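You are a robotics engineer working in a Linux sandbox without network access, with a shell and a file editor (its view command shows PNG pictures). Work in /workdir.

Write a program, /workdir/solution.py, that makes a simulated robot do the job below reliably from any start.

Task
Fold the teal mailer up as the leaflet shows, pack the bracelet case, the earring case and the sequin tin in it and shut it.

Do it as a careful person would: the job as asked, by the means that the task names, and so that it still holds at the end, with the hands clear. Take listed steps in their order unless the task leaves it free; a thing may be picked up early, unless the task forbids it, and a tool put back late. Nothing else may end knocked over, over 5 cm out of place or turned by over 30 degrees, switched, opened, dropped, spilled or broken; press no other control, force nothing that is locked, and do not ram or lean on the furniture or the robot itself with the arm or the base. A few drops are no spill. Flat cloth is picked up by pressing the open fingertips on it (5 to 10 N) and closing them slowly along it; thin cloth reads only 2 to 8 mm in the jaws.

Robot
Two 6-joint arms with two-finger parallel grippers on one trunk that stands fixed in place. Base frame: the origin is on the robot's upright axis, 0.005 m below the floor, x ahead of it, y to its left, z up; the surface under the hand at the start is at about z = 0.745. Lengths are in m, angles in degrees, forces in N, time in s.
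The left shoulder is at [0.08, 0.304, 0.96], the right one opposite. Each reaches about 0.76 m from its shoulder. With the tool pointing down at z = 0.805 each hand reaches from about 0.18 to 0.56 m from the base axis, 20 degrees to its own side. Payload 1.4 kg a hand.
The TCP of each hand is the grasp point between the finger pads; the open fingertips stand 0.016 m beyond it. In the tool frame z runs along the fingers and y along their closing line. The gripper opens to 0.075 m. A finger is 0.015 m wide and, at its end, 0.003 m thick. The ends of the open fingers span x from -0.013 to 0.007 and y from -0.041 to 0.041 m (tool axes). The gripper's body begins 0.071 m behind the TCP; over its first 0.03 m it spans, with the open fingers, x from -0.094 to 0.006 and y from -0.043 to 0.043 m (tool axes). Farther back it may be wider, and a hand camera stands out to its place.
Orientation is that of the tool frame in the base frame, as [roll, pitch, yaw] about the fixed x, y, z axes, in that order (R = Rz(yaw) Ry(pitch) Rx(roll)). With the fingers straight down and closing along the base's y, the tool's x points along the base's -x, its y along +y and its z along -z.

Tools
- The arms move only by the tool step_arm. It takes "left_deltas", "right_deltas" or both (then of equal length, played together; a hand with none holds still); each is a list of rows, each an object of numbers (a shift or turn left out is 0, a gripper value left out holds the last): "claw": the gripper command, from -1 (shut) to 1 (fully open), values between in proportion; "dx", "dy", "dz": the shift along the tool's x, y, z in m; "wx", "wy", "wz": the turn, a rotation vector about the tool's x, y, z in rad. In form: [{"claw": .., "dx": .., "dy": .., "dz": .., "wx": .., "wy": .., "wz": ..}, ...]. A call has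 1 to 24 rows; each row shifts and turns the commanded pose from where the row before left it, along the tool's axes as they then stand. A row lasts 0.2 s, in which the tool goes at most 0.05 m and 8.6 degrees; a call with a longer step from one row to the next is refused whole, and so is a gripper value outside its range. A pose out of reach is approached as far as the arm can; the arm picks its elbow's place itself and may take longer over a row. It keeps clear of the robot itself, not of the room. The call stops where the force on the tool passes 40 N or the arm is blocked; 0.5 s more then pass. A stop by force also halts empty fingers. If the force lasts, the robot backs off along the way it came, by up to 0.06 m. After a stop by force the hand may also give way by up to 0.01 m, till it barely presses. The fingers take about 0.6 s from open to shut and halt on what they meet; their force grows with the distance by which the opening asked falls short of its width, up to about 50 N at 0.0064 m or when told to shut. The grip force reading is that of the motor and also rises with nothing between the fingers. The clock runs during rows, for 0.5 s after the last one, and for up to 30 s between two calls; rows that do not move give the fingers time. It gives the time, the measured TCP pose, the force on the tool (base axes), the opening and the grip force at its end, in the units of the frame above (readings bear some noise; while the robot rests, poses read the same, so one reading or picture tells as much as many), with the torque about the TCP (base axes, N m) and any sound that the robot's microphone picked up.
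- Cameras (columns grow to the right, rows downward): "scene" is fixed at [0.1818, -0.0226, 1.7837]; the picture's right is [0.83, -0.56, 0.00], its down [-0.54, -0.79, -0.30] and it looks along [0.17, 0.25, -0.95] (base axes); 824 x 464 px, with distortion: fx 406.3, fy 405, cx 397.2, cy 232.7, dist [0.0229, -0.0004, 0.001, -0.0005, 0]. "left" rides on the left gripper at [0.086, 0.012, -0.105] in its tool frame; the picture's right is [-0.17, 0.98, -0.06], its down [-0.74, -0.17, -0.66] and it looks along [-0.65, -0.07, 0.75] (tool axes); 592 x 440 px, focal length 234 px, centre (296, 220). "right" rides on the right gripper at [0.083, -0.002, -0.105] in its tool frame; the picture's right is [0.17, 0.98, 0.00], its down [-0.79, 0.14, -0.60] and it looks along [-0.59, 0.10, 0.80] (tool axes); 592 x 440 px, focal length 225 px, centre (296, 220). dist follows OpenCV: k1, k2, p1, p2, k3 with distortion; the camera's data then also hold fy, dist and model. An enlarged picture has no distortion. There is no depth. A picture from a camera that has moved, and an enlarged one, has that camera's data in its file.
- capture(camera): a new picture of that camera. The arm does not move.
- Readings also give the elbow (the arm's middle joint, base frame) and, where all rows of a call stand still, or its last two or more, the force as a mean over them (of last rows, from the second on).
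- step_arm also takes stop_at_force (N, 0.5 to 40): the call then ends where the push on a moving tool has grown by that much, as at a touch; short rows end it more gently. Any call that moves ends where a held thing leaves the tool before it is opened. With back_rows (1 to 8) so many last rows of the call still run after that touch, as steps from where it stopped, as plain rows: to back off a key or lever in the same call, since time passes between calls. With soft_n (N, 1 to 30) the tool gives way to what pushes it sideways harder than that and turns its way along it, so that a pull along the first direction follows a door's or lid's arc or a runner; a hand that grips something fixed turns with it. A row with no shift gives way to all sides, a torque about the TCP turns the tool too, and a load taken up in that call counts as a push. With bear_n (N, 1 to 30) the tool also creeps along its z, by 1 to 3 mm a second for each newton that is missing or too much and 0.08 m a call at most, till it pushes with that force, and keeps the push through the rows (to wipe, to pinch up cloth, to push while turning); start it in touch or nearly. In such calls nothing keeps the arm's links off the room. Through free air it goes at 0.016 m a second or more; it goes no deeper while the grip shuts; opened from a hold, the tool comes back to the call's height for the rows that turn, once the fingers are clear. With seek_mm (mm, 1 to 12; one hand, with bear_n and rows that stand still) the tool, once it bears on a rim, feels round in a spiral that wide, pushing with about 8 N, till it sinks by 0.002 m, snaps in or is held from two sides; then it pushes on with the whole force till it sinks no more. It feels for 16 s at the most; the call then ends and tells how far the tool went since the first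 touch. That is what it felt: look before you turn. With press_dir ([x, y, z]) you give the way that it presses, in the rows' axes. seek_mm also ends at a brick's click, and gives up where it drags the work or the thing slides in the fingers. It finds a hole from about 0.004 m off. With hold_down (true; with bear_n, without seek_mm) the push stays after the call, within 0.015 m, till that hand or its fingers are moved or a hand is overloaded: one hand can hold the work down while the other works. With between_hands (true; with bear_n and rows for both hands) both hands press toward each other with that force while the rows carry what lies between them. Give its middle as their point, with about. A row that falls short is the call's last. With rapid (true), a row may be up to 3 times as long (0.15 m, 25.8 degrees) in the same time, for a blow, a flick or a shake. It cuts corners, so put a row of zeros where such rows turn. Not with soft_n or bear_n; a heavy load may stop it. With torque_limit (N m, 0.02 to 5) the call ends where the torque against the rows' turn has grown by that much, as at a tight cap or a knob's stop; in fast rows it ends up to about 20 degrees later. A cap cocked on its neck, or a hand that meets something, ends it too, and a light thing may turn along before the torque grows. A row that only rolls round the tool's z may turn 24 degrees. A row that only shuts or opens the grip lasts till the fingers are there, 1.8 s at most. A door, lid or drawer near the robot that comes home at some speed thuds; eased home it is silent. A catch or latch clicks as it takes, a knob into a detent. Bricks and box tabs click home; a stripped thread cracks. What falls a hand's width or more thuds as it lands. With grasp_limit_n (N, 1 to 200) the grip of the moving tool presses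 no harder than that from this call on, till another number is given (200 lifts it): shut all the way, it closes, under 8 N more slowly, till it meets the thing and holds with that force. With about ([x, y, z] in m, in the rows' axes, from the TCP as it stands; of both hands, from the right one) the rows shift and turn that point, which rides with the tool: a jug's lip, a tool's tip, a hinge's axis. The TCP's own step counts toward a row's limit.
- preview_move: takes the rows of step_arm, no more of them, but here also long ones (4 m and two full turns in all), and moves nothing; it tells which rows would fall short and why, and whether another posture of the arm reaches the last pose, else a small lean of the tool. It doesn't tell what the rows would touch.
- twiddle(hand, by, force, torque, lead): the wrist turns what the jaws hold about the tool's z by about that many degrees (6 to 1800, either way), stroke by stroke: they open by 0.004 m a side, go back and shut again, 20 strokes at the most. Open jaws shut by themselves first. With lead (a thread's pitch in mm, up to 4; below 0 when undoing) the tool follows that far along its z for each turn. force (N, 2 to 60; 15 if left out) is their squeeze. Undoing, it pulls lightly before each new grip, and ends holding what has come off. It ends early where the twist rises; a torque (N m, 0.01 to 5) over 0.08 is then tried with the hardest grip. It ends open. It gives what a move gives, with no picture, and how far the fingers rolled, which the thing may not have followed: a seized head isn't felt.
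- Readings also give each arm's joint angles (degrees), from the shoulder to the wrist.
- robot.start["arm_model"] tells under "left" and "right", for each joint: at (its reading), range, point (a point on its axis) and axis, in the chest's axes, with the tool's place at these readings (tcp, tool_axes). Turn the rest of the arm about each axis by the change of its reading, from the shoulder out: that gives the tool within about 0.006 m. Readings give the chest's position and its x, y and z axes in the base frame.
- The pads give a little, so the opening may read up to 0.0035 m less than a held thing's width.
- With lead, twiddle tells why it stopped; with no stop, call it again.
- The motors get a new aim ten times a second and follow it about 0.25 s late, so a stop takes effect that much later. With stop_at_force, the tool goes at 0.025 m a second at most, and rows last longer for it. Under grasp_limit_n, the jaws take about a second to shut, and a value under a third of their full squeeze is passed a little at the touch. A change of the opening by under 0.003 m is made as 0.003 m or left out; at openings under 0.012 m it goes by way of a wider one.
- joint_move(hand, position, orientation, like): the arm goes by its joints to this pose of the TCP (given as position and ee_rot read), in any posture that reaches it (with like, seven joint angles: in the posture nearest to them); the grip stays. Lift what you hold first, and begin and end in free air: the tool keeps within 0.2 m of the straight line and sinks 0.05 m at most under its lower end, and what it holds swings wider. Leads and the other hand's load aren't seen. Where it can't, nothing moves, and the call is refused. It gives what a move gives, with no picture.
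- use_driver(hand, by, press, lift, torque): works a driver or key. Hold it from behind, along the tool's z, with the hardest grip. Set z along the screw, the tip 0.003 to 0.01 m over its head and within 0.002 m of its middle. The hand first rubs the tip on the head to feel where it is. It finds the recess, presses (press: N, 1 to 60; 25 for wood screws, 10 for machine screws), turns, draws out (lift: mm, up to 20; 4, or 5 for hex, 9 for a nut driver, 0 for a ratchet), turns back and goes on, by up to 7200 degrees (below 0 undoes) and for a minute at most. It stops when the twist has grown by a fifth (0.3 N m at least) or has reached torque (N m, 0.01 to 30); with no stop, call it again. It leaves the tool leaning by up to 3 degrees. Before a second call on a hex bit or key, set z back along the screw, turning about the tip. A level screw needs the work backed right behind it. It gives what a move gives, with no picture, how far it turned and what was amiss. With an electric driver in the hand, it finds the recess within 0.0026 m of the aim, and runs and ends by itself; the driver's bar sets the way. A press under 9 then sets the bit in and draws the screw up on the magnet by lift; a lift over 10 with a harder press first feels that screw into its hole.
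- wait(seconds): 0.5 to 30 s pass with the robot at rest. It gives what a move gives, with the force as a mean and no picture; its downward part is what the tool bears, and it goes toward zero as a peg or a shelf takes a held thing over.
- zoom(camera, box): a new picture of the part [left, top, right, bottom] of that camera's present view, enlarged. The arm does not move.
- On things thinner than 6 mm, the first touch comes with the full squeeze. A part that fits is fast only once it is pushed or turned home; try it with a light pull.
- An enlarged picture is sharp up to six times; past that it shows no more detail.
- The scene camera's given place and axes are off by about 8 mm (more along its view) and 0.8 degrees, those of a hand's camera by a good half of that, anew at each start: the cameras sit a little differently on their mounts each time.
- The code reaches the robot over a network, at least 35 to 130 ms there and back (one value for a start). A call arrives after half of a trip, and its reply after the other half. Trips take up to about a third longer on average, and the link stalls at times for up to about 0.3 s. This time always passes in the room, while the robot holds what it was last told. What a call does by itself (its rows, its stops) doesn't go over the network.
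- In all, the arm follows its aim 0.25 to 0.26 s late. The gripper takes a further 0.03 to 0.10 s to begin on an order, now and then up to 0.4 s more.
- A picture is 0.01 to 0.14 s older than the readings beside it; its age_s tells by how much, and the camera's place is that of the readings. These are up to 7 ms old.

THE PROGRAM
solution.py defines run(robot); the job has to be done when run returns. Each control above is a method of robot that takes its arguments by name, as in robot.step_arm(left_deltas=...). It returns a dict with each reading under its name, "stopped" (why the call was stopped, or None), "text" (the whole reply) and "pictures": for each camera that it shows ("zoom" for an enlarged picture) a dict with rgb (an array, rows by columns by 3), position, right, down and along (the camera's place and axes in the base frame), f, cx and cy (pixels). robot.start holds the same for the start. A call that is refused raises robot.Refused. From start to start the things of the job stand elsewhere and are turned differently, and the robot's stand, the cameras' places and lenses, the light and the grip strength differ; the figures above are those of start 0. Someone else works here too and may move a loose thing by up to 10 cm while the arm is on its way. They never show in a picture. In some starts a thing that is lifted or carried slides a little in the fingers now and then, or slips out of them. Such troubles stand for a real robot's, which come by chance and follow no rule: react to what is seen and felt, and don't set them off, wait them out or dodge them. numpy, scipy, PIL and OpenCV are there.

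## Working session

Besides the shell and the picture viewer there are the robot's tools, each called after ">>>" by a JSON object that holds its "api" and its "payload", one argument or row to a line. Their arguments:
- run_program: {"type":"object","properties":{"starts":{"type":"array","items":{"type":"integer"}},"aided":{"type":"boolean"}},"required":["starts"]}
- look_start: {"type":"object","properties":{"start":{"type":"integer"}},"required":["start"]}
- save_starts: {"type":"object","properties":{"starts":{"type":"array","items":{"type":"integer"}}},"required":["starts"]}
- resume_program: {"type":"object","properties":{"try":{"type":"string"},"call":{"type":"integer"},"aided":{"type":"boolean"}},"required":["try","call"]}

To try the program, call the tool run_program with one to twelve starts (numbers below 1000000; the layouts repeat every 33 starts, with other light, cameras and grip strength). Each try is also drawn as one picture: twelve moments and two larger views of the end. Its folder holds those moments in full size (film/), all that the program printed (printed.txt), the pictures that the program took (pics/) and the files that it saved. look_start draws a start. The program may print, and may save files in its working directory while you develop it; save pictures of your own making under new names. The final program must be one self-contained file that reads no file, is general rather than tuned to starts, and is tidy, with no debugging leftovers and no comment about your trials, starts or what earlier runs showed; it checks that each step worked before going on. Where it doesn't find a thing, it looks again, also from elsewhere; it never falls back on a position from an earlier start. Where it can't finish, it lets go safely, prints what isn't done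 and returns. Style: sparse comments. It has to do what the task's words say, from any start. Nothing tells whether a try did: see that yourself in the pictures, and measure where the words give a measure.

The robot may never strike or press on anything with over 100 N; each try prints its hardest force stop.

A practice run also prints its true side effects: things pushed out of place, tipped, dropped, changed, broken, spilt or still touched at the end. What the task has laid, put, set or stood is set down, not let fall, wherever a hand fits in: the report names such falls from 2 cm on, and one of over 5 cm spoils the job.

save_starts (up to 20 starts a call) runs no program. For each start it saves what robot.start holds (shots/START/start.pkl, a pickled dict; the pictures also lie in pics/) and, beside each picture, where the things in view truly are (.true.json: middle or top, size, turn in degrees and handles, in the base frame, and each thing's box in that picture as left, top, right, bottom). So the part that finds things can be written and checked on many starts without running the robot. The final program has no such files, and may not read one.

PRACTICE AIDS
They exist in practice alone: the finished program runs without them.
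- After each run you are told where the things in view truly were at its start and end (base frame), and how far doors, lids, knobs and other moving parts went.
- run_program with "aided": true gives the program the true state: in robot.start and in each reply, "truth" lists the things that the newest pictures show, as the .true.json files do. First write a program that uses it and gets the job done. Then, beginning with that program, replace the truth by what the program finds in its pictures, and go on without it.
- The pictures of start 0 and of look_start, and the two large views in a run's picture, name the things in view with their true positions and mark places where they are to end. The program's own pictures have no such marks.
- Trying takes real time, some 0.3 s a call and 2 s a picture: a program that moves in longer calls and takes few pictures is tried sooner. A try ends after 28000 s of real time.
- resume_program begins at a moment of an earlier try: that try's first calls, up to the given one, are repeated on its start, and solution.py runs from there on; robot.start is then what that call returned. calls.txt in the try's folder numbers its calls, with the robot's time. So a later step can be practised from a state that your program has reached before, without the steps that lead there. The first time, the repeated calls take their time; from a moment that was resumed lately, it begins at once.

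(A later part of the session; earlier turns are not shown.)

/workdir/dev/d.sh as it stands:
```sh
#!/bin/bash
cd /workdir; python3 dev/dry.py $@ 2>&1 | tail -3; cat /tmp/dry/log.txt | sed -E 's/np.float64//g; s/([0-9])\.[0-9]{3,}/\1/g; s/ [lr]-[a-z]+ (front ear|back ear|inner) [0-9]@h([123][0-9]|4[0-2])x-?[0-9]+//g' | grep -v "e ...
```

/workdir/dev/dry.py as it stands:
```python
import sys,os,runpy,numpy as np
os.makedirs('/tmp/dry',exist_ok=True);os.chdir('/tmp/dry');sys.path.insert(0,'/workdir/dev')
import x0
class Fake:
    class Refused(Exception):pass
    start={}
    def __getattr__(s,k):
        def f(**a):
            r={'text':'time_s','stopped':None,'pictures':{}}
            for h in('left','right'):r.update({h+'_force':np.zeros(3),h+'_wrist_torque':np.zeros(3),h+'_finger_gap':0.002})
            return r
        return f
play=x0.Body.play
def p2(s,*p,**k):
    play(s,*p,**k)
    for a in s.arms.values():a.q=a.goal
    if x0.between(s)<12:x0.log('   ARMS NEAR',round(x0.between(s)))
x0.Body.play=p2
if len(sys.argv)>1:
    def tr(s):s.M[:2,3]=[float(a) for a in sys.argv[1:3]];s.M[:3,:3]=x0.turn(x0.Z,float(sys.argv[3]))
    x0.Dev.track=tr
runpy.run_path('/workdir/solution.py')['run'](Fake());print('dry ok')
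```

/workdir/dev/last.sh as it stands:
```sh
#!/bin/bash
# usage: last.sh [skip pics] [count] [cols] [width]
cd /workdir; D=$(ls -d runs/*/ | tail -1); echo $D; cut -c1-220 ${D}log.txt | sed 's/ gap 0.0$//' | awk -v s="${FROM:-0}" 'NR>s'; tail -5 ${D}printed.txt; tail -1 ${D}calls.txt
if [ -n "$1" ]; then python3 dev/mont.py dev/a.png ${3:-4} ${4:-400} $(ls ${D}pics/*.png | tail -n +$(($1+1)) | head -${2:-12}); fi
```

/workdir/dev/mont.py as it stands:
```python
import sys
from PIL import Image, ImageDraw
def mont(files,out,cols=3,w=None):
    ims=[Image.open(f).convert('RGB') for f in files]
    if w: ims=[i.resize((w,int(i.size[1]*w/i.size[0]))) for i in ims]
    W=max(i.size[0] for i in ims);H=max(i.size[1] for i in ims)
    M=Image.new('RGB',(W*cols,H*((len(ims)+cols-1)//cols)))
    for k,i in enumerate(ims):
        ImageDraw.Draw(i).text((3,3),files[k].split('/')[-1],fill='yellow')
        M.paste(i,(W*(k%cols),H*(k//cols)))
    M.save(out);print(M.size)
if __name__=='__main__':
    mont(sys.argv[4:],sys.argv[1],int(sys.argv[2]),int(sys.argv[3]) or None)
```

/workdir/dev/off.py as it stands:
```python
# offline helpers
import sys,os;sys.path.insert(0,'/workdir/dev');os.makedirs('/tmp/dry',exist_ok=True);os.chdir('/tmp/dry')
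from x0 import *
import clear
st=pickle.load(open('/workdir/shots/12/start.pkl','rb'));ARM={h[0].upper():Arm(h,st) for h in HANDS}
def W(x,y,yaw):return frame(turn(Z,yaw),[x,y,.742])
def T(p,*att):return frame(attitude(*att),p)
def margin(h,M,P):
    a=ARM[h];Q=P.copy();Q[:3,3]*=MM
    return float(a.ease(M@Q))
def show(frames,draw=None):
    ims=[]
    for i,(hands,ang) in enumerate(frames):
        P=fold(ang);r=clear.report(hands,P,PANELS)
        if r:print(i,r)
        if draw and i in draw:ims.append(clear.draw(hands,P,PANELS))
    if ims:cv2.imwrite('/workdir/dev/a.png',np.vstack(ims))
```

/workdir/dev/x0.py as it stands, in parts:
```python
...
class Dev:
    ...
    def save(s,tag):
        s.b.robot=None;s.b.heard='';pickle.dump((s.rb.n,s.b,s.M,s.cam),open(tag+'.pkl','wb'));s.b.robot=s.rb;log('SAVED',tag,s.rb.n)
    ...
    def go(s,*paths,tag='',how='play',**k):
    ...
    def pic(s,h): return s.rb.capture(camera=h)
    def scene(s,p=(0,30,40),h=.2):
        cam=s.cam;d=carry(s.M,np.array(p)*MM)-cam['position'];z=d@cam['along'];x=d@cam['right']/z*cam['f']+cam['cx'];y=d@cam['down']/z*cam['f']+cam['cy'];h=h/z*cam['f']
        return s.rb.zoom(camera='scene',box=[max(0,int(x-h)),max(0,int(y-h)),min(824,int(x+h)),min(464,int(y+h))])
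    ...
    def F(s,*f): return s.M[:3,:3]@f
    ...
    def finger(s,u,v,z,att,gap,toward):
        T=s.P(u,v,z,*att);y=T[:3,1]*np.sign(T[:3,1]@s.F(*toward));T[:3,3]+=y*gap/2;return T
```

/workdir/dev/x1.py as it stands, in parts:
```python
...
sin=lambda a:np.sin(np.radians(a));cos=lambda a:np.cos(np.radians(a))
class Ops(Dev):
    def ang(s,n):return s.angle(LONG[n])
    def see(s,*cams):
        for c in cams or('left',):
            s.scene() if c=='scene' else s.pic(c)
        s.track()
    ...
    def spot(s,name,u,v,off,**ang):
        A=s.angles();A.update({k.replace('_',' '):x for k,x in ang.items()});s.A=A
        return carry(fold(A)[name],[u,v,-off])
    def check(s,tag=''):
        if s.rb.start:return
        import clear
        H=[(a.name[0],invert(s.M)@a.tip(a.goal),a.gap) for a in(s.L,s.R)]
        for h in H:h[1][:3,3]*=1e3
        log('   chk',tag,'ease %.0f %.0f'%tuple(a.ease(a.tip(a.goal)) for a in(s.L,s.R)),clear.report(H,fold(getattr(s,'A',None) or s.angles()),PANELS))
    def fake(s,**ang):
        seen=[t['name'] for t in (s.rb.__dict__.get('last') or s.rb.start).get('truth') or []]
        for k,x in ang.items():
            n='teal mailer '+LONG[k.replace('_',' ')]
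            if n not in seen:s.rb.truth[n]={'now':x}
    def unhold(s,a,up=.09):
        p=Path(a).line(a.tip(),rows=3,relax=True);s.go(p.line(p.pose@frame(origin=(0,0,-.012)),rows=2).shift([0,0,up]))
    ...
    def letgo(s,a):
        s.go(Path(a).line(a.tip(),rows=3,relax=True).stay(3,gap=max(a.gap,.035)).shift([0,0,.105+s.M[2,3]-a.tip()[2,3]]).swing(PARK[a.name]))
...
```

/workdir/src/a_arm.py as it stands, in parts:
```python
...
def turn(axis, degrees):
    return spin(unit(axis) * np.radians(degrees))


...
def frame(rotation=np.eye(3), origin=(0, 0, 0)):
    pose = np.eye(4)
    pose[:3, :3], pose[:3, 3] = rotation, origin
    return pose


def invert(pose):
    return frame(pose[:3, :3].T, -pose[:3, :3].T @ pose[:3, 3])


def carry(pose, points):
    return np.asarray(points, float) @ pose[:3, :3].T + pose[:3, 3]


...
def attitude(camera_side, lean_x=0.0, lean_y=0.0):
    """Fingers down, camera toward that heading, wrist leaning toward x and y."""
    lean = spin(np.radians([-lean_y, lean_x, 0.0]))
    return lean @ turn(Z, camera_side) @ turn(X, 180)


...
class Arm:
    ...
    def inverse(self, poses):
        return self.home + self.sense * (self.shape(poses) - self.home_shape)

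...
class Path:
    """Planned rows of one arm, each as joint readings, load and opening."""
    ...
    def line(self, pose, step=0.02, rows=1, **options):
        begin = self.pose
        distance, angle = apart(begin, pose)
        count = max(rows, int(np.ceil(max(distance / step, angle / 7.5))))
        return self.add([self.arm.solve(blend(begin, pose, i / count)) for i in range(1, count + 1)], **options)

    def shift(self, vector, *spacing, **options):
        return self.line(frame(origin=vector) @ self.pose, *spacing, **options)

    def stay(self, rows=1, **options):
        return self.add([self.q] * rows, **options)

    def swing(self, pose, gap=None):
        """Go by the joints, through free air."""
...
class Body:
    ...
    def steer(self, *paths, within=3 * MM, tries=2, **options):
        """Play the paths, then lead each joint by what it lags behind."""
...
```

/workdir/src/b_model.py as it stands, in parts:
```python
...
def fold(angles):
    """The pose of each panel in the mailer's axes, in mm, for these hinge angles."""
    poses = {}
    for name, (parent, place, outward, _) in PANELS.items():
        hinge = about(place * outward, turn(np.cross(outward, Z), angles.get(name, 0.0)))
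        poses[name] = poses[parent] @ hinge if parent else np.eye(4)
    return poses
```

>>> {"api": "resume_program", "payload": {
  "try": "074_start12",
  "call": 483,
  "aided": true
}}

```text
start 12: the program ran to its end; ended at 806 s after 43 calls; force stops 0; side effects: mailer front is still touched; picture: runs/076_start12/film.png
truly, at the start (base frame, m): teal mailer middle [0.4, 0.095, 0.742], turned -98.0 degrees; bracelet case middle [0.498, -0.207, 0.758], turned 96.0 degrees; teal mailer inside top [0.404, 0.094, 0.744], turned -98.0 degrees; earring case middle [0.388, -0.193, 0.758], turned 134.0 degrees; sequin tin middle [0.317, -0.218, 0.758], turned -92.0 degrees; teal mailer front wall middle [0.308, 0.107, 0.742], turned to 0.0 degrees (shut 90.0, open 0.0); teal mailer left front ear middle [0.326, 0.228, 0.742], turned to -0.0 degrees (shut 90.0, open 0.0); teal mailer right front ear middle [0.293, -0.014, 0.742], turned to -0.0 degrees (shut 90.0, open 0.0); teal mailer left outer wall middle [0.418, 0.223, 0.742], turned to 0.0 degrees (shut 90.0, open 0.0); teal mailer right outer wall middle [0.383, -0.034, 0.742], turned to 0.0 degrees (shut 90.0, open 0.0); teal mailer back wall middle [0.492, 0.082, 0.742], turned to -0.0 degrees (shut 90.0, open 0.0); teal mailer left wall top middle [0.422, 0.258, 0.742], turned to 0.0 degrees (shut 90.0, open 0.0); teal mailer right wall top middle [0.378, -0.069, 0.742], turned to 0.0 degrees (shut 90.0, open 0.0); teal mailer right inner wall middle [0.373, -0.103, 0.742], turned to 0.0 degrees (shut 90.0, open 0.0); order board middle [0.418, -0.208, 0.745], turned -89.0 degrees; teal mailer left inner wall middle [0.427, 0.292, 0.742], turned to 0.0 degrees (shut 90.0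, open 0.0)
truly, at the end (base frame, m): teal mailer middle [0.411, 0.131, 0.742], turned -90.0 degrees; bracelet case middle [0.498, -0.207, 0.758], turned 96.0 degrees; teal mailer inside top [0.415, 0.131, 0.744], turned -90.0 degrees; earring case middle [0.388, -0.193, 0.758], turned 134.0 degrees; teal mailer right wall top middle [0.411, 0.036, 0.806], turned to 75.3 degrees (shut 90.0, open 0.0); teal mailer right inner wall middle [0.411, 0.039, 0.776], turned to 103.9 degrees (shut 90.0, open 0.0); teal mailer front wall middle [0.349, 0.131, 0.773], turned to 89.9 degrees (shut 90.0, open 0.0); teal mailer right outer wall middle [0.411, 0.032, 0.774], turned to 89.7 degrees (shut 90.0, open 0.0); teal mailer left lid wing middle [0.45, 0.221, 0.867], turned to 82.1 degrees (shut 90.0, open 0.0); teal mailer right back ear middle [0.444, 0.036, 0.772], turned to 89.6 degrees (shut 90.0, open 0.0); teal mailer left wall top middle [0.411, 0.226, 0.806], turned to 76.3 degrees (shut 90.0, open 0.0); teal mailer right lid wing middle [0.45, 0.041, 0.867], turned to 82.6 degrees (shut 90.0, open 0.0); teal mailer left outer wall middle [0.411, 0.229, 0.774], turned to 89.7 degrees (shut 90.0, open 0.0); teal mailer left inner wall middle [0.411, 0.222, 0.776], turned to 102.9 degrees (shut 90.0, open 0.0); teal mailer back wall middle [0.472, 0.131, 0.774], turned to 90.7 degrees (shut 90.0, open 0.0); teal mailer left back ear middle [0.445, 0.226, 0.772], turned to 89.6 degrees (shut 90.0, open 0.0)
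truly, parts that move: teal mailer front wall turns from 90 (shut) to 0 (open) degrees: 0 at the start, 0 to 91.2 on the way, 89.9 at the end; teal mailer left front ear turns from 90 (shut) to 0 (open) degrees: -0 at the start, -0 to 89.6 on the way, 89.6 at the end; teal mailer right front ear turns from 90 (shut) to 0 (open) degrees: -0 at the start, -0 to -0 on the way, -0 at the end; teal mailer left outer wall turns from 90 (shut) to 0 (open) degrees: 0 at the start, 0 to 89.7 on the way, 89.7 at the end; teal mailer right outer wall turns from 90 (shut) to 0 (open) degrees: 0 at the start, 0 to 89.8 on the way, 89.7 at the end; teal mailer back wall turns from 90 (shut) to 0 (open) degrees: -0 at the start, -0 to 91.2 on the way, 90.7 at the end; teal mailer left wall top turns from 90 (shut) to 0 (open) degrees: 0 at the start, 0 to 76.3 on the way, 76.3 at the end; teal mailer right wall top turns from 90 (shut) to 0 (open) degrees: 0 at the start, 0 to 75.3 on the way, 75.3 at the end
```

```bash
cd /workdir && dev/last.sh; python3 dev/mont.py dev/a.png 4 400 $(ls $(ls -d runs/*/|tail -1)pics/*.png|tail -7)
```

```text
runs/076_start12/
  #487 406,71,742 y-69 B=89 F=89 L=-9 Li=103 Lo=90 Lt=76 Rbe=90 Ri=104 Ro=90 Rt=75
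#490 wing 19 r at135,54,119 err1,4,-1 F2,7,-0 g 10.0 0.0
      w 14.0 lid -1.5
#491 wing 39 r at129,42,118 err3,3,-0 F-1,-5,-1 g 28.4 0.0
      w 25.7 lid 2.9
#492 wing 58 r at117,41,118 err3,-3,-1 F1,-7,-1 g 43.2 0.2
      w 52.7 lid -0.6
#493 wing 78 r at101,46,119 err-1,4,5 F2,-6,0 g 50.8 0.1
      w 72.3 lid -0.0
#494 wing 98 r at87,46,119 err-5,-8,-8 F2,0,-1 g 51.0 0.3
      w 102.2 lid -3.7
#495 wing 117 r at73,43,118 err0,-1,3 F4,6,-1 g 45.2 0.5
      w 114.2 lid -4.6
#496 wing 137 r at60,40,116 err5,3,2 F3,7,-1 g 31.2 0.9
      w 134.2 lid 0.0
#497 wing 157 r at50,45,116 err3,2,2 F2,-4,0 g 20.6 0.9
      w 155.8 lid -0.2
  #498 405,71,743 y-69 t1 F=90 Lbe=90 Lfe=90 Li=103 Lo=90 Lt=76 Rbe=90 Rt=75 Rw=156 T=18
  #501 405,71,743 y-70 t1 B=91 F=90 Lbe=90 Li=103 Lo=90 Lt=76 Rbe=90 Ri=104 Ro=90 Rt=75 Rw=83
SAVED rwing 501
#508 hold r at52,-62,38 err-0,-0,-0 F1,0,2 g 2.4 60.1
#509 carried r at-17,-55,38 err-2,-1,1 F2,-3,0 g 2.4 60.1
  #511 411,131,742 y-90 B=91 F=90 L=-4 Lbe=90 Li=103 Lo=90 Lt=76 Rbe=90 Ri=104 Ro=90 Rt=75 Rw=83
#514 wing 19 l at-135,51,119 err-0,1,-0 F-1,5,-2 g 9.6 0.0
      w 15.1 lid -3.6
#515 wing 39 l at-129,42,118 err-3,4,1 F-0,-3,-1 g 27.8 0.0
      w 24.1 lid -3.6
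#516 wing 59 l at-117,41,118 err-2,-1,-0 F-2,-5,-0 g 43.6 0.0
      w 53.2 lid 2.6
#517 wing 78 l at-101,46,119 err-3,6,0 F-2,-3,1 g 51.2 0.1
      w 67.5 lid 3.1
#518 wing 98 l at-87,46,119 err5,-8,-3 F-2,2,-0 g 51.6 0.3
      w 103.5 lid -2.3
#519 wing 117 l at-73,43,118 err-1,-1,2 F-3,3,-0 g 44.4 0.1
      w 115.9 lid -2.9
#520 wing 137 l at-60,40,116 err-2,3,2 F-4,4,0 g 31.6 0.3
      w 138.2 lid 1.5
#521 wing 157 l at-50,45,116 err-1,3,2 F-1,-0,0 g 19.2 0.8
      w 159.5 lid 1.7
  #522 411,131,742 y-90 F=90 L=2 Lbe=90 Li=103 Lo=90 Lt=76 Lw=160 Rbe=90 Ri=104 Ro=90 Rt=75 T=16
  #525 411,131,742 y-90 B=91 F=90 Lbe=90 Li=103 Lo=90 Lt=76 Lw=82 Rbe=90 Ri=104 Ro=90 Rt=75 Rw=83
SAVED wings 525
  #526 411,131,742 y-90 B=91 F=90 Li=103 Lo=90 Lt=76 Lw=82 Rbe=90 Ri=104 Ro=90 Rt=75 Rw=83
526 805.5 s zoom
(1600, 594)
```

```bash
cd /workdir
cat >> dev/x1.py <<'EOF'
    def tuck1(s,side,top=128,lu=0):
        a=s.b.arms[side];sg=-1 if side=='left' else 1;t0,l0=s.ang('tuck'),s.ang('lid');g=.075
        def P(t,up=0,fw=0):
            lid=np.interp(t,[t0,70],[l0,-10]);lean=np.interp(t,[t0,60,top],[6,20,top-100])
            p=s.spot('tuck',sg*45,300,0,tuck=t,lid=lid)-(2+fw)*Y
            return s.finger(*p,(turn(X,lean)@attitude(90-90*sg,sg*lu,0),),g,(0,1,0))@frame(origin=(0,0,(87-up)*MM))
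        s.go(Path(a).swing(P(t0,100,20),gap=g));s.check('above');s.steer(Path(a).line(P(t0,50,12)).line(P(t0,10,3),.01));s.check('on');s.pic(side)
        for t in np.linspace(t0+20,top,7):
            s.go(Path(a).line(P(t),rows=3,force=s.F(0,.5,-4)),tag='tuck %d'%t);s.check(round(t));log('      t',s.ang('tuck'),'lid',s.ang('lid'))
        s.pic(side);p=Path(a)
        for t in np.linspace(top,50,8)[1:]:p.line(P(t),rows=2,relax=True)
        s.go(p.line(P(50,70)));s.fake(tuck=65,lid=-3);s.see(side)
    def pinchP(s,side,t,lid,lean,r=44,off=0,slack=0,lu=0,U=45):
        sg=-1 if side=='left' else 1;R=turn(X,lean)@attitude(90-90*sg,sg*lu,0)
        p=s.spot('tuck',sg*U,243.9+r,1.5+off,tuck=t,lid=lid);Q=fold(s.A)['lid'];y=turn(X,lean)@Y;h=carry(Q,[sg*U,243.9,-1.3])
        gap=(h-p)@y
        if (h-p)@(turn(X,lean)@Z)>0:gap=max(gap,(h-p)@Q[:3,2]/(y@Q[:3,2]))
        gap=np.clip(gap+slack,0,75)*MM
        return s.finger(*p,(R,),gap,(0,1,0)),gap
    def tuck2(s,side,top=178,lean=8):
        a=s.b.arms[side];t0,l0=s.ang('tuck'),s.ang('lid')
        P=lambda t,off=0:s.pinchP(side,t,np.interp(t,[t0,120],[l0,lean]),lean,off=off,slack=np.interp(t,[105,130],[14,0]))
        T,g=P(t0,18);s.steer(Path(a).line(T,gap=g));s.check('over')
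        for W in np.split(np.linspace(t0,top,13)[1:],6):
            p=Path(a)
            for t in W:T,g=P(t);p.line(T,rows=2,gap=g,force=(0,0,-3*sin(t)))
            s.go(p,tag='pinch %d'%t,grasp_limit_n=30);s.check(round(t));log('      t',s.ang('tuck'),'lid',s.ang('lid'))
        s.go(Path(a).stay(10,gap=0));s.pic(side);p=Path(a)
        for t in np.linspace(top,85,12)[1:]:T,g=P(t);p.line(T,rows=2,gap=g,relax=True)
        s.go(p.shift([0,0,.02]),grasp_limit_n=200);s.fake(tuck=105,lid=5);s.see(side)
EOF
cat > solution.py <<'EOF'
import sys;sys.path.insert(0,'/workdir/dev')
from x1 import *
def run(robot):
    s=d=Ops(robot,'076_start12/wings.pkl');L,R,F=d.L,d.R,d.F
    d.fake(front=90,tuck=17,left_inner=103,left_top=77,left_outer=90,right_inner=103,right_outer=90,right_top=77,back=90,lid=0,left_back_ear=90,right_back_ear=90,left_front_ear=90,right_front_ear=90,left_wing=82,right_wing=82)
    s.letgo(R);s.see('scene');s.go(Path(L).shift(F(-.02,-.02,.12)))
    s.tuck1('left');s.save('tuck1');s.tuck2('left');s.save('tuck2');s.scene((0,30,90),.2)
EOF
dev/d.sh | grep -v '   t '
```

```text
  File "a_arm", line 246, in line
  File "a_arm", line 179, in solve
x0.OutOfReach: the left hand cannot reach [0.375, 0.309, 0.999]
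```

```bash
cd /workdir && sed -i "s/s.go(Path(L).shift(F(-.02,-.02,.12)))/s.go(Path(L).shift(F(-.04,0,.03)).swing(s.P(-190,-20,200,270,-10,-10)).swing(s.P(-130,-10,255,180,0,-15)))/" solution.py; dev/d.sh | grep -v '   t '; cat > /tmp/w.py <<'EOF'
exec(open('/workdir/dev/off.py').read())
for z in(150,200,250):
  for lean in(0,10,20,30):
    print(z,lean,[ (lu,np.degrees(ARM['L'].inverse(W(.41,.13,-90)@frame(turn(X,lean)@attitude(180,lu,0),np.array([-45,70,z])*MM)))[1:5].round()) for lu in(0,-15,-30)])
EOF
python3 /tmp/w.py
```

```text
  File "a_arm", line 256, in swing
  File "a_arm", line 179, in solve
x0.OutOfReach: the left hand cannot reach [0.47, 0.176, 0.994]
150 0 [(0, array([43., 62., 75., 90.])), (-15, array([37., 71., 68., 76.])), (-30, array([34., 77., 63., 60.]))]
150 10 [(0, array([33., 80., 58., 94.])), (-15, array([27., 88., 51., 79.])), (-30, array([25., 93., 47., 62.]))]
150 20 [(0, array([24., 95., 43., 98.])), (-15, array([ 19., 102.,  36.,  82.])), (-30, array([ 17., 107.,  31.,  64.]))]
150 30 [(0, array([ 18., 108.,  27., 103.])), (-15, array([ 12., 115.,  19.,  86.])), (-30, array([ 11., 119.,  15.,  67.]))]
200 0 [(0, array([44., 48., 88., 90.])), (-15, array([38., 58., 80., 76.])), (-30, array([34., 66., 74., 60.]))]
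200 10 [(0, array([32., 70., 69., 94.])), (-15, array([26., 78., 62., 79.])), (-30, array([23., 84., 58., 62.]))]
200 20 [(0, array([22., 86., 53., 98.])), (-15, array([17., 93., 46., 82.])), (-30, array([14., 98., 42., 64.]))]
200 30 [(0, array([ 15., 100.,  38., 103.])), (-15, array([  9., 107.,  31.,  86.])), (-30, array([  7., 112.,  26.,  67.]))]
250 0 [(0, array([ 56.,  14., 110.,  90.])), (-15, array([43., 38., 95., 76.])), (-30, array([37., 50., 87., 60.]))]
250 10 [(0, array([34., 55., 82., 94.])), (-15, array([27., 64., 75., 79.])), (-30, array([24., 71., 69., 62.]))]
250 20 [(0, array([23., 74., 65., 98.])), (-15, array([16., 82., 58., 82.])), (-30, array([14., 88., 53., 64.]))]
250 30 [(0, array([ 14.,  90.,  49., 103.])), (-15, array([ 8., 97., 42., 86.])), (-30, array([  5., 102.,  38.,  67.]))]
```

```bash
cd /workdir && python3 - <<'EOF'
s=open('dev/x1.py').read()
s=s.replace("s.go(Path(a).swing(P(t0,100,20),gap=g));s.check('above');s.steer(Path(a).line(P(t0,50,12))","s.go(Path(a).swing(frame(origin=s.F(sg*.15,0,0))@P(t0,38,25),gap=g));s.check('above');s.steer(Path(a).line(P(t0,38,25))")
open('dev/x1.py','w').write(s)
s=open('solution.py').read()
s=s.replace("s.go(Path(L).shift(F(-.04,0,.03)).swing(s.P(-190,-20,200,270,-10,-10)).swing(s.P(-130,-10,255,180,0,-15)))","s.go(Path(L).shift(F(-.04,0,0)).swing(s.P(-210,-20,170,270,-10,-10)))")
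open('solution.py','w').write(s)
EOF
dev/d.sh | grep -v '   t '
```

```text
dry ok
   chk above ease 19 4 
   chk on ease 16 4 l-tuck 1@h70x-92
   chk 37 ease 29 4 l-tuck 1@h80x-92
   chk 52 ease 38 4 l-tuck 0@h70x-92
   chk 67 ease 44 4 l-tuck 0@h70x-92
   chk 82 ease 48 4 l-tuck 0@h80x4
   chk 98 ease 48 4 l-tuck 0@h70x4
   chk 113 ease 48 4 l-lid 1@h70x-92 l-tuck 0@h80x-92
   chk 128 ease 47 4 l-lid 0@h70x-92 l-tuck 6@h80x4
SAVED tuck1 542
   chk over ease 10 4 
   chk 84 ease 19 4 
   chk 103 ease 23 4 
   chk 122 ease 28 4 
   chk 140 ease 29 4 l-lid 1@h33x8 l-tuck 1@h33x8
   chk 159 ease 30 4 l-lid 1@h40x-40 l-tuck 1@h40x8
   chk 178 ease 30 4 l-lid 1@h44x-47 l-tuck 1@h44x-47
SAVED tuck2 553
```

>>> {"api": "resume_program", "payload": {
  "try": "076_start12",
  "call": 525,
  "aided": true
}}

```text
start 12: the program ran to its end; ended at 854 s after 29 calls; force stops 0; side effects: none; picture: runs/077_start12/film.png
truly, at the start (base frame, m): teal mailer middle [0.4, 0.095, 0.742], turned -98.0 degrees; bracelet case middle [0.498, -0.207, 0.758], turned 96.0 degrees; teal mailer inside top [0.404, 0.094, 0.744], turned -98.0 degrees; earring case middle [0.388, -0.193, 0.758], turned 134.0 degrees; sequin tin middle [0.317, -0.218, 0.758], turned -92.0 degrees; teal mailer front wall middle [0.308, 0.107, 0.742], turned to 0.0 degrees (shut 90.0, open 0.0); teal mailer left front ear middle [0.326, 0.228, 0.742], turned to -0.0 degrees (shut 90.0, open 0.0); teal mailer right front ear middle [0.293, -0.014, 0.742], turned to -0.0 degrees (shut 90.0, open 0.0); teal mailer left outer wall middle [0.418, 0.223, 0.742], turned to 0.0 degrees (shut 90.0, open 0.0); teal mailer right outer wall middle [0.383, -0.034, 0.742], turned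 to 0.0 degrees (shut 90.0, open 0.0); teal mailer back wall middle [0.492, 0.082, 0.742], turned to -0.0 degrees (shut 90.0, open 0.0); teal mailer left wall top middle [0.422, 0.258, 0.742], turned to 0.0 degrees (shut 90.0, open 0.0); teal mailer right wall top middle [0.378, -0.069, 0.742], turned to 0.0 degrees (shut 90.0, open 0.0); teal mailer right inner wall middle [0.373, -0.103, 0.742], turned to 0.0 degrees (shut 90.0, open 0.0); order board middle [0.418, -0.208, 0.745], turned -89.0 degrees; teal mailer left inner wall middle [0.427, 0.292, 0.742], turned to 0.0 degrees (shut 90.0, open 0.0)
truly, at the end (base frame, m): teal mailer middle [0.425, 0.138, 0.742], turned -92.0 degrees; bracelet case middle [0.498, -0.207, 0.758], turned 96.0 degrees; teal mailer inside top [0.429, 0.138, 0.744], turned -92.0 degrees; earring case middle [0.388, -0.193, 0.758], turned 134.0 degrees; sequin tin middle [0.317, -0.218, 0.758], turned -92.0 degrees; teal mailer tuck flap middle [0.456, 0.137, 0.922], turned to 94.6 degrees (shut 90.0, open 0.0); teal mailer left lid wing middle [0.465, 0.227, 0.866], turned to 82.0 degrees (shut 90.0, open 0.0); teal mailer lid middle [0.485, 0.136, 0.865], turned to 0.2 degrees (shut 90.0, open 0.0); teal mailer right lid wing middle [0.459, 0.046, 0.866], turned to 82.5 degrees (shut 90.0, open 0.0); teal mailer left wall top middle [0.429, 0.233, 0.806], turned to 76.3 degrees (shut 90.0, open 0.0); teal mailer back wall middle [0.487, 0.136, 0.774], turned to 90.8 degrees (shut 90.0, open 0.0); teal mailer left inner wall middle [0.429, 0.229, 0.776], turned to 102.9 degrees (shut 90.0, open 0.0); teal mailer left outer wall middle [0.429, 0.236, 0.774], turned to 89.7 degrees (shut 90.0, open 0.0); teal mailer right wall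 top middle [0.422, 0.043, 0.806], turned to 75.3 degrees (shut 90.0, open 0.0); teal mailer front wall middle [0.364, 0.14, 0.773], turned to 90.0 degrees (shut 90.0, open 0.0); teal mailer right inner wall middle [0.422, 0.046, 0.776], turned to 103.8 degrees (shut 90.0, open 0.0)
truly, parts that move: teal mailer front wall turns from 90 (shut) to 0 (open) degrees: 0 at the start, 0 to 91.2 on the way, 90 at the end; teal mailer left front ear turns from 90 (shut) to 0 (open) degrees: -0 at the start, -0 to -0 on the way, -0 at the end; teal mailer right front ear turns from 90 (shut) to 0 (open) degrees: -0 at the start, -0 to -0 on the way, -0 at the end; teal mailer left outer wall turns from 90 (shut) to 0 (open) degrees: 0 at the start, 0 to 89.7 on the way, 89.7 at the end; teal mailer right outer wall turns from 90 (shut) to 0 (open) degrees: 0 at the start, 0 to 89.8 on the way, 89.7 at the end; teal mailer back wall turns from 90 (shut) to 0 (open) degrees: -0 at the start, -0 to 91.2 on the way, 90.8 at the end; teal mailer left wall top turns from 90 (shut) to 0 (open) degrees: 0 at the start, 0 to 76.3 on the way, 76.3 at the end; teal mailer right wall top turns from 90 (shut) to 0 (open) degrees: 0 at the start, 0 to 75.3 on the way, 75.3 at the end
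```

```bash
cd /workdir && dev/last.sh | sed -E 's/ (Lbe|Lfe|Rbe|Rfe|Lo|Ro|Li|Ri)=[0-9]+//g'; python3 dev/mont.py dev/a.png 4 400 $(ls $(ls -d runs/*/|tail -1)pics/*.png|tail -7)
```

```text
runs/077_start12/
  #528 411,131,742 y-90 B=91 F=90 L=-2 Lt=76 Lw=82 Rt=75 Rw=83 T=16
  #532 411,131,742 y-90 B=91 F=90 L=-2 Lt=76 Lw=82 Rt=75 Rw=83 T=16
#533 tuck 36 l at-45,93,153 err6,-1,6 F3,4,8 g 74.4 0.0
      t 36.8 lid -1.5
#534 tuck 51 l at-45,95,149 err7,-3,0 F3,5,6 g 74.4 0.0
      t 57.9 lid 1.5
#535 tuck 66 l at-45,96,143 err6,-7,-7 F3,3,4 g 74.4 0.1
      t 77.8 lid 1.5
#536 tuck 82 l at-45,93,132 err6,-8,-8 F2,3,4 g 74.4 0.1
      t 91.9 lid 1.5
#537 tuck 97 l at-45,93,119 err3,-10,-12 F1,2,4 g 74.4 0.1
      t 107.7 lid 1.5
#538 tuck 112 l at-45,96,106 err3,-3,-5 F1,0,5 g 74.6 0.2
      t 118.4 lid 1.4
#539 tuck 128 l at-45,103,95 err2,4,5 F-0,-0,6 g 74.8 1.7
      t 125.9 lid 1.4
  #540 417,133,752 y-90 t9 B=90 F=90 L=1 Lt=76 Lw=82 Rt=75 Rw=83 T=126
  #542 419,134,743 y-91 t1 B=90 F=90 L=-4 Lt=76 Lw=82 Rt=75 Rw=82 T=56
SAVED tuck1 542
#544 pinch 76 l at-45,45,198 err1,-2,-6 F2,5,3 g 55.6 0.1
      t 84.2 lid 2.2
#545 pinch 96 l at-45,38,179 err2,-2,-4 F1,5,2 g 58.8 0.0
      t 102.1 lid 6.7
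#546 pinch 117 l at-45,31,160 err1,-4,-1 F2,3,4 g 48.8 0.0
      t 117.7 lid 10.7
#547 pinch 137 l at-45,33,148 err-1,-3,3 F0,-3,5 g 31.6 1.2
      t 134.7 lid 9.9
#548 pinch 157 l at-45,40,140 err-0,3,8 F-1,-5,3 g 18.2 1.7
      t 156.6 lid 5.6
#549 pinch 178 l at-45,48,137 err-0,-1,9 F-2,-5,2 g 6.8 40.9
      t 172.0 lid 8.7
  #551 422,134,742 y-92 B=91 F=90 L=9 Lt=76 Lw=82 Rt=75 Rw=82 T=172
  #553 425,138,742 y-92 B=91 F=90 Lt=76 Lw=82 Rt=75 Rw=82 T=95
SAVED tuck2 553
  #554 425,138,742 y-92 B=91 F=90 Lt=76 Lw=82 Rt=75 Rw=82 T=95
554 853.6 s zoom
(1600, 594)
```

View /workdir/dev/a.png

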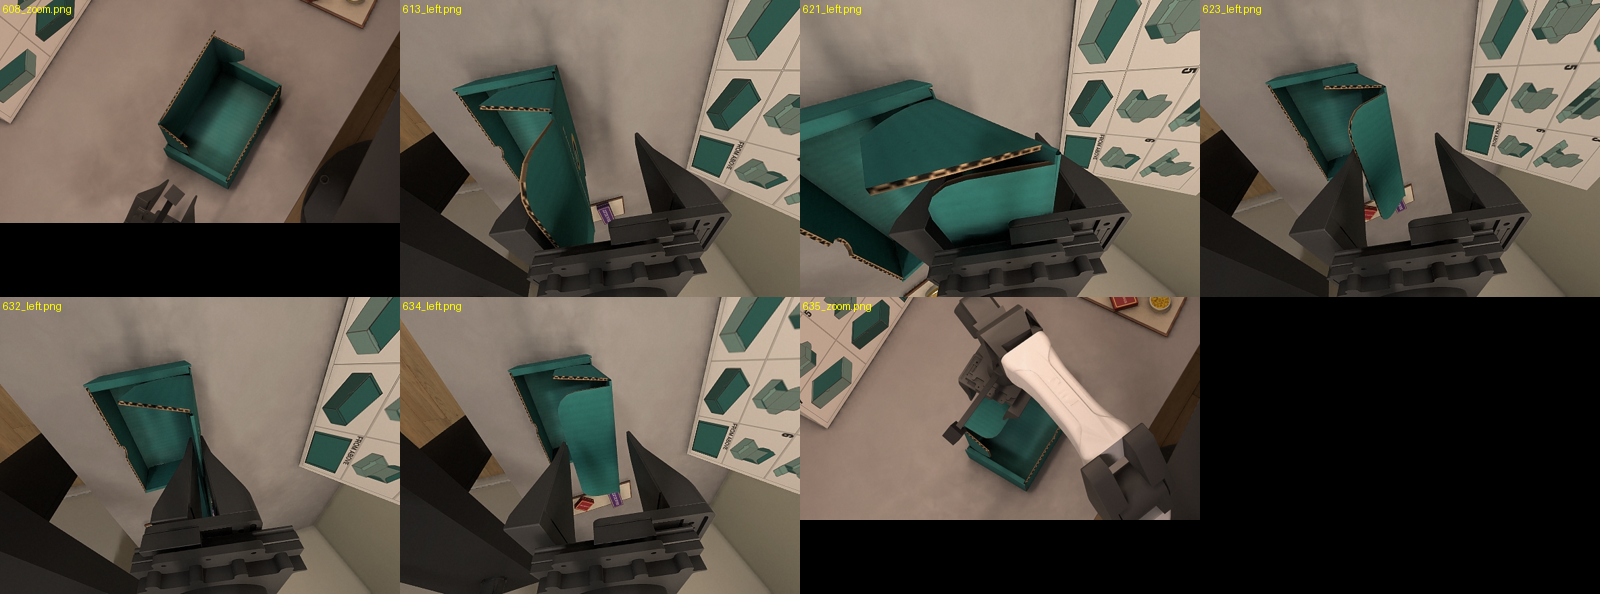

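```bash
cd /workdir
cat >> dev/x1.py <<'EOF'
    def shut(s,side,t=120,r=30,end=73):
        a=s.b.arms[side];sg=-1 if side=='left' else 1;t0,l0=s.ang('tuck'),s.ang('lid');s.b.heard=''
        show=lambda:log('      t',s.ang('tuck'),'lid',s.ang('lid'),'w',s.ang('left wing'),s.ang('right wing'),'tilt',s.rb.truth.get('teal mailer',{}).get('tilt'))
        P=lambda l,t,off=0,slack=0:s.pinchP(side,t,l,max(8,l+t/2-95),r=r,off=off,slack=slack,U=20)
        T,g=P(l0,t0,15,12);s.steer(Path(a).line(T,gap=g));T,g=P(l0+5,110);s.go(Path(a).line(T,rows=5,gap=g,force=(0,0,-4)));show()
        for W in np.split(np.linspace(l0+5,end,13)[1:],6):
            p=Path(a)
            for l in W:T,g=P(l,t);p.line(T,rows=2,gap=g,force=(0,0,-3))
            s.go(p,tag='lid %d'%l);s.check(round(l));show()
        s.pic(side);s.save('in')
        rear=carry(invert(s.M),T[:3,3])*1e3+turn(X,end+t/2-95)@Y*g*500;along=np.hypot(rear[1]-61.5,rear[2]-63)
        Q=lambda l,lean,gap:s.finger(*s.spot('lid',sg*20,124.5+along,1.3,lid=l,tuck=95),(turn(X,lean)@attitude(90-90*sg),),gap,(0,-1,0))
        p=Path(a)
        for k in np.linspace(0,1,7)[1:]:gg=g+(.056-g)*k;p.line(Q(end+3*k,(end+t/2-95)*(1-k),gg),rows=2,gap=gg)
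        s.go(p,tag='free');s.check();show()
        s.go(Path(a).line(Q(90,0,.056),rows=8),tag='down');s.check();show()
        for f in(8,13,18):s.go(Path(a).stay(4,force=(0,0,-f)),tag='press');show()
        s.pic(side);s.unhold(a);s.see(side)
EOF
cat > solution.py <<'EOF'
import sys;sys.path.insert(0,'/workdir/dev')
from x1 import *
def run(robot):
    s=d=Ops(robot,'077_start12/tuck2.pkl');L,R,F=d.L,d.R,d.F
    d.fake(front=90,tuck=95,left_inner=103,left_top=77,left_outer=90,right_inner=103,right_outer=90,right_top=77,back=90,lid=0,left_back_ear=90,right_back_ear=90,left_front_ear=90,right_front_ear=90,left_wing=82,right_wing=82)
    s.shut('left');s.save('shut');s.rb.wait(seconds=20);s.scene((0,30,90),.2)
EOF
dev/d.sh | grep -v '   t '
```

```text
dry ok
   chk 16 ease 26 4 
   chk 28 ease 30 4 
   chk 39 ease 35 4 
   chk 50 ease 49 4 
   chk 62 ease 45 4 
   chk 73 ease 32 4 
SAVED in 562
   chk  ease 37 4 
   chk  ease 41 4 
SAVED shut 570
```

>>> {"api": "resume_program", "payload": {
  "try": "077_start12",
  "call": 553,
  "aided": true
}}

```text
start 12: the program ran to its end; ended at 898 s after 19 calls; force stops 0; side effects: none; picture: runs/078_start12/film.png
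truly, at the start (base frame, m): teal mailer middle [0.4, 0.095, 0.742], turned -98.0 degrees; bracelet case middle [0.498, -0.207, 0.758], turned 96.0 degrees; teal mailer inside top [0.404, 0.094, 0.744], turned -98.0 degrees; earring case middle [0.388, -0.193, 0.758], turned 134.0 degrees; sequin tin middle [0.317, -0.218, 0.758], turned -92.0 degrees; teal mailer front wall middle [0.308, 0.107, 0.742], turned to 0.0 degrees (shut 90.0, open 0.0); teal mailer left front ear middle [0.326, 0.228, 0.742], turned to -0.0 degrees (shut 90.0, open 0.0); teal mailer right front ear middle [0.293, -0.014, 0.742], turned to -0.0 degrees (shut 90.0, open 0.0); teal mailer left outer wall middle [0.418, 0.223, 0.742], turned to 0.0 degrees (shut 90.0, open 0.0); teal mailer right outer wall middle [0.383, -0.034, 0.742], turned to 0.0 degrees (shut 90.0, open 0.0); teal mailer back wall middle [0.492, 0.082, 0.742], turned to -0.0 degrees (shut 90.0, open 0.0); teal mailer left wall top middle [0.422, 0.258, 0.742], turned to 0.0 degrees (shut 90.0, open 0.0); teal mailer right wall top middle [0.378, -0.069, 0.742], turned to 0.0 degrees (shut 90.0, open 0.0); teal mailer right inner wall middle [0.373, -0.103, 0.742], turned to 0.0 degrees (shut 90.0, open 0.0); order board middle [0.418, -0.208, 0.745], turned -89.0 degrees; teal mailer left inner wall middle [0.427, 0.292, 0.742], turned to 0.0 degrees (shut 90.0, open 0.0)
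truly, at the end (base frame, m): teal mailer middle [0.444, 0.141, 0.742], turned -90.0 degrees; bracelet case middle [0.498, -0.207, 0.758], turned 96.0 degrees; earring case middle [0.388, -0.193, 0.758], turned 134.0 degrees; sequin tin middle [0.317, -0.218, 0.758], turned -92.0 degrees; teal mailer lid middle [0.445, 0.141, 0.804], turned to 89.7 degrees (shut 90.0, open 0.0); teal mailer tuck flap middle [0.389, 0.142, 0.775], turned to 98.0 degrees (shut 90.0, open 0.0); teal mailer front wall middle [0.383, 0.142, 0.773], turned to 89.4 degrees (shut 90.0, open 0.0); teal mailer left wall top middle [0.444, 0.237, 0.806], turned to 76.4 degrees (shut 90.0, open 0.0); teal mailer left lid wing middle [0.444, 0.229, 0.781], turned to 89.0 degrees (shut 90.0, open 0.0); teal mailer right wall top middle [0.444, 0.046, 0.806], turned to 75.4 degrees (shut 90.0, open 0.0); teal mailer left inner wall middle [0.444, 0.233, 0.776], turned to 102.8 degrees (shut 90.0, open 0.0); teal mailer left outer wall middle [0.444, 0.24, 0.774], turned to 89.7 degrees (shut 90.0, open 0.0); teal mailer right lid wing middle [0.444, 0.054, 0.781], turned to 89.0 degrees (shut 90.0, open 0.0); teal mailer right inner wall middle [0.444, 0.05, 0.776], turned to 103.8 degrees (shut 90.0, open 0.0); teal mailer back wall middle [0.505, 0.141, 0.774], turned to 91.2 degrees (shut 90.0, open 0.0); teal mailer right outer wall middle [0.444, 0.043, 0.774], turned to 89.7 degrees (shut 90.0, open 0.0)
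truly, parts that move: teal mailer front wall turns from 90 (shut) to 0 (open) degrees: 0 at the start, 0 to 90 on the way, 89.4 at the end; teal mailer left front ear turns from 90 (shut) to 0 (open) degrees: -0 at the start, -0 to 89.6 on the way, 89.6 at the end; teal mailer right front ear turns from 90 (shut) to 0 (open) degrees: -0 at the start, -0 to -0 on the way, -0 at the end; teal mailer left outer wall turns from 90 (shut) to 0 (open) degrees: 0 at the start, 0 to 89.7 on the way, 89.7 at the end; teal mailer right outer wall turns from 90 (shut) to 0 (open) degrees: 0 at the start, 0 to 89.7 on the way, 89.7 at the end; teal mailer back wall turns from 90 (shut) to 0 (open) degrees: -0 at the start, -0 to 91.2 on the way, 91.2 at the end; teal mailer left wall top turns from 90 (shut) to 0 (open) degrees: 0 at the start, 0 to 76.4 on the way, 76.4 at the end; teal mailer right wall top turns from 90 (shut) to 0 (open) degrees: 0 at the start, 0 to 75.4 on the way, 75.4 at the end
```

```bash
cd /workdir && dev/last.sh | sed -E 's/ (Lbe|Lfe|Rbe|Rfe|Lo|Ro|Li|Ri)=[0-9]+//g'; python3 dev/mont.py dev/a.png 4 400 $(ls $(ls -d runs/*/|tail -1)pics/*.png|tail -4)
```

```text
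runs/078_start12/
      t 102.6 lid 1.7 w 82.0 82.5 tilt 1
#556 lid 16 l at-20,18,158 err1,17,21 F1,3,10 g 27.8 0.8
      t 102.9 lid 5.0 w 82.0 82.5 tilt 0
#557 lid 27 l at-20,2,145 err1,25,31 F-0,2,12 g 31.0 1.3
      t 101.6 lid 8.3 w 82.0 82.5 tilt 0
#558 lid 39 l at-20,-11,129 err2,34,44 F-1,1,16 g 34.2 1.7
      t 102.9 lid 9.7 w 82.0 82.5 tilt 0
#559 lid 50 l at-20,-22,113 err3,49,57 F-1,0,16 g 34.6 3.2
      t 115.8 lid 9.7 w 82.0 82.5 tilt 1
#560 lid 61 l at-20,-30,96 err4,54,69 F-1,-0,16 g 34.8 4.9
      t 127.8 lid 10.5 w 82.0 82.5 tilt 0
#561 lid 73 l at-20,-35,78 err6,42,56 F-1,2,8 g 34.4 1.9
      t 113.8 lid 67.1 w 88.5 88.5 tilt 29
  #562 460,138,742 y-91 B=91 F=90 L=60 Lt=76 Lw=88 Rt=75 Rw=88 T=108
SAVED in 562
#563 free l at-20,-52,84 err-2,2,-3 F-2,-3,1 g 55.6 0.4
      t 98.3 lid 79.9 w 88.8 88.8 tilt 0
#564 down l at-20,-54,62 err1,3,-1 F-0,2,5 g 55.6 0.2
      t 97.9 lid 91.3 w 89.1 89.1 tilt 0
#565 press l at-20,-54,62 err1,3,-2 F-1,-0,10 g 55.6 0.1
      t 97.9 lid 91.3 w 89.1 89.1 tilt 0
#566 press l at-20,-54,62 err0,2,-3 F-1,-0,14 g 55.6 0.1
      t 98.0 lid 91.4 w 89.1 89.1 tilt 0
#567 press l at-20,-54,62 err1,2,-4 F-0,1,19 g 55.6 0.1
      t 98.2 lid 91.4 w 89.1 89.1 tilt 0
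  #568 444,141,742 y-90 B=91 F=89 L=91 Lt=76 Lw=89 Rt=75 Rw=89 T=98
  #570 444,141,742 y-90 F=89 L=90 Lt=76 Lw=89 Rt=75 Rw=89 T=98
SAVED shut 570
  #572 444,141,742 y-90 F=89 L=90 Lt=76 Lw=89 Rt=75 Rw=89 T=98
572 897.7 s zoom
(1600, 297)
```

View /workdir/dev/a.png

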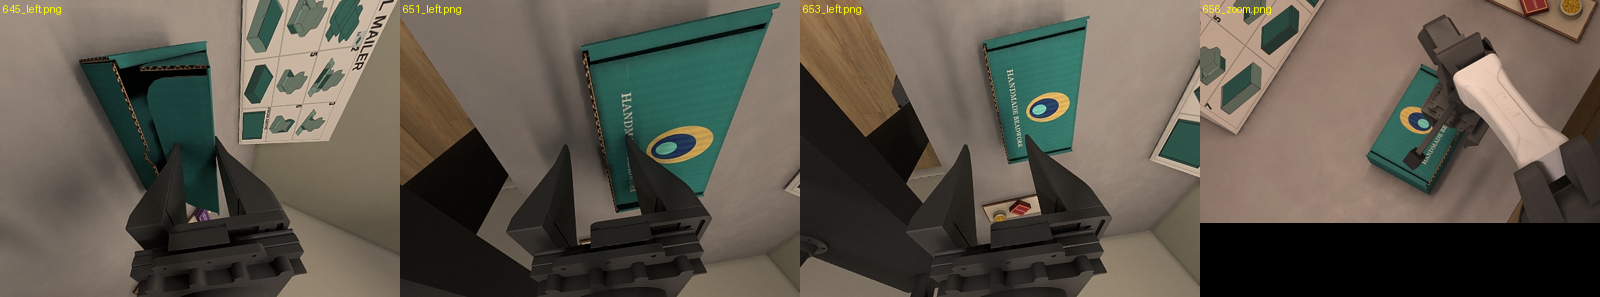

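```bash
cd /workdir
python3 - <<'EOF'
import json,glob
seen={}
for f in glob.glob('shots/*/pics/*.true.json')+glob.glob('shots/*/*.true.json'):
    d=json.load(open(f));d=d if isinstance(d,list) else d.get('things',d)
    for t in d:seen.setdefault(t['name'],(f,t))
for k,(f,t) in seen.items():print({a:b for a,b in t.items() if a not in('box','shut','open')})
EOF
```

```text
{'name': 'teal mailer', 'centre': [0.441, 0.228, 0.747], 'size': [0.196, 0.123, 0.003], 'yaw': -104.0, 'tilt': 0, 'foot_top_z': [0.746, 0.749]}
{'name': 'bracelet case', 'centre': [0.57, -0.175, 0.763], 'size': [0.1, 0.04, 0.017], 'yaw': 155.0, 'tilt': 0, 'foot_top_z': [0.755, 0.772]}
{'name': 'teal mailer inside', 'top': [0.445, 0.227, 0.749], 'size': [0.152, 0.096], 'yaw': -104.0}
{'name': 'earring case', 'centre': [0.453, -0.131, 0.763], 'size': [0.05, 0.05, 0.017], 'yaw': -142.0, 'tilt': 0, 'foot_top_z': [0.755, 0.772]}
{'name': 'sequin tin', 'centre': [0.361, -0.133, 0.763], 'size': [0.044, 0.044, 0.017], 'yaw': 45.0, 'tilt': 0, 'foot_top_z': [0.755, 0.772]}
{'name': 'teal mailer right front ear', 'centre': [0.323, 0.131, 0.747], 'handles': [[0.322, 0.108, 0.747]], 'moves': 'turns', 'axis': [-0.97, 0.23, 0.0], 'pivot': [0.327, 0.158, 0.747], 'now': -0.0, 'shut_open': [90.0, 0.0]}
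{'name': 'teal mailer front wall', 'centre': [0.351, 0.25, 0.747], 'moves': 'turns', 'axis': [0.23, 0.97, 0.0], 'pivot': [0.381, 0.242, 0.747], 'now': 0.0, 'shut_open': [90.0, 0.0]}
{'name': 'teal mailer right outer wall', 'centre': [0.41, 0.102, 0.747], 'moves': 'turns', 'axis': [-0.97, 0.23, 0.0], 'pivot': [0.418, 0.133, 0.747], 'now': 0.0, 'shut_open': [90.0, 0.0]}
{'name': 'teal mailer right wall top', 'centre': [0.402, 0.068, 0.747], 'moves': 'turns', 'axis': [-0.97, 0.23, 0.0], 'pivot': [0.403, 0.071, 0.747], 'now': 0.0, 'shut_open': [90.0, 0.0]}
{'name': 'teal mailer right inner wall', 'centre': [0.394, 0.034, 0.747], 'handles': [[0.389, 0.012, 0.747]], 'moves': 'turns', 'axis': [-0.97, 0.23, 0.0], 'pivot': [0.401, 0.065, 0.747], 'now': 0.0, 'shut_open': [90.0, 0.0]}
{'name': 'order board', 'centre': [0.485, -0.15, 0.75], 'size': [0.1, 0.29, 0.009], 'yaw': -96.0, 'tilt': 0, 'foot_top_z': [0.746, 0.755]}
{'name': 'teal mailer right back ear', 'centre': [0.501, 0.088, 0.747], 'handles': [[0.492, 0.067, 0.747]], 'moves': 'turns', 'axis': [-0.97, 0.23, 0.0], 'pivot': [0.51, 0.114, 0.747], 'now': 0.0, 'shut_open': [90.0, 0.0]}
{'name': 'teal mailer left front ear', 'centre': [0.38, 0.369, 0.747], 'handles': [[0.389, 0.389, 0.747]], 'moves': 'turns', 'axis': [0.97, -0.23, 0.0], 'pivot': [0.372, 0.342, 0.747], 'now': -0.0, 'shut_open': [90.0, 0.0]}
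{'name': 'teal mailer back wall', 'centre': [0.531, 0.206, 0.747], 'moves': 'turns', 'axis': [-0.23, -0.97, 0.0], 'pivot': [0.501, 0.214, 0.747], 'now': -0.0, 'shut_open': [90.0, 0.0]}
{'name': 'teal mailer left outer wall', 'centre': [0.471, 0.355, 0.747], 'moves': 'turns', 'axis': [0.97, -0.23, 0.0], 'pivot': [0.464, 0.324, 0.747], 'now': 0.0, 'shut_open': [90.0, 0.0]}
{'name': 'teal mailer left wall top', 'centre': [0.479, 0.388, 0.747], 'moves': 'turns', 'axis': [0.97, -0.23, 0.0], 'pivot': [0.478, 0.385, 0.747], 'now': 0.0, 'shut_open': [90.0, 0.0]}
{'name': 'teal mailer left inner wall', 'centre': [0.419, 0.314, 0.746], 'handles': [[0.413, 0.336, 0.746]], 'moves': 'turns', 'axis': [0.97, 0.25, 0.0], 'pivot': [0.426, 0.284, 0.746], 'now': 0.0, 'shut_open': [90.0, 0.0]}
{'name': 'teal mailer right lid wing', 'centre': [0.525, 0.261, 0.739], 'handles': [[0.537, 0.239, 0.739]], 'moves': 'turns', 'axis': [-1.0, 0.03, 0.0], 'pivot': [0.523, 0.285, 0.739], 'now': 0.0, 'shut_open': [90.0, 0.0]}
{'name': 'teal mailer lid', 'centre': [0.527, 0.372, 0.739], 'moves': 'turns', 'axis': [-0.03, -1.0, 0.0], 'pivot': [0.467, 0.373, 0.739], 'now': 0.0, 'shut_open': [90.0, 0.0]}
{'name': 'teal mailer left back ear', 'centre': [0.484, 0.076, 0.736], 'handles': [[0.476, 0.097, 0.736]], 'moves': 'turns', 'axis': [0.99, 0.17, 0.0], 'pivot': [0.49, 0.05, 0.736], 'now': -0.0, 'shut_open': [90.0, 0.0]}
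{'name': 'teal mailer tuck flap', 'centre': [0.488, -0.164, 0.748], 'handles': [[0.489, -0.184, 0.748]], 'moves': 'turns', 'axis': [-1.0, -0.07, 0.0], 'pivot': [0.486, -0.136, 0.748], 'now': -0.0, 'shut_open': [90.0, 0.0]}
{'name': 'teal mailer left lid wing', 'centre': [0.373, 0.459, 0.746], 'handles': [[0.367, 0.484, 0.746]], 'moves': 'turns', 'axis': [0.73, 0.68, 0.0], 'pivot': [0.387, 0.44, 0.746], 'now': 0.0, 'shut_open': [90.0, 0.0]}
```

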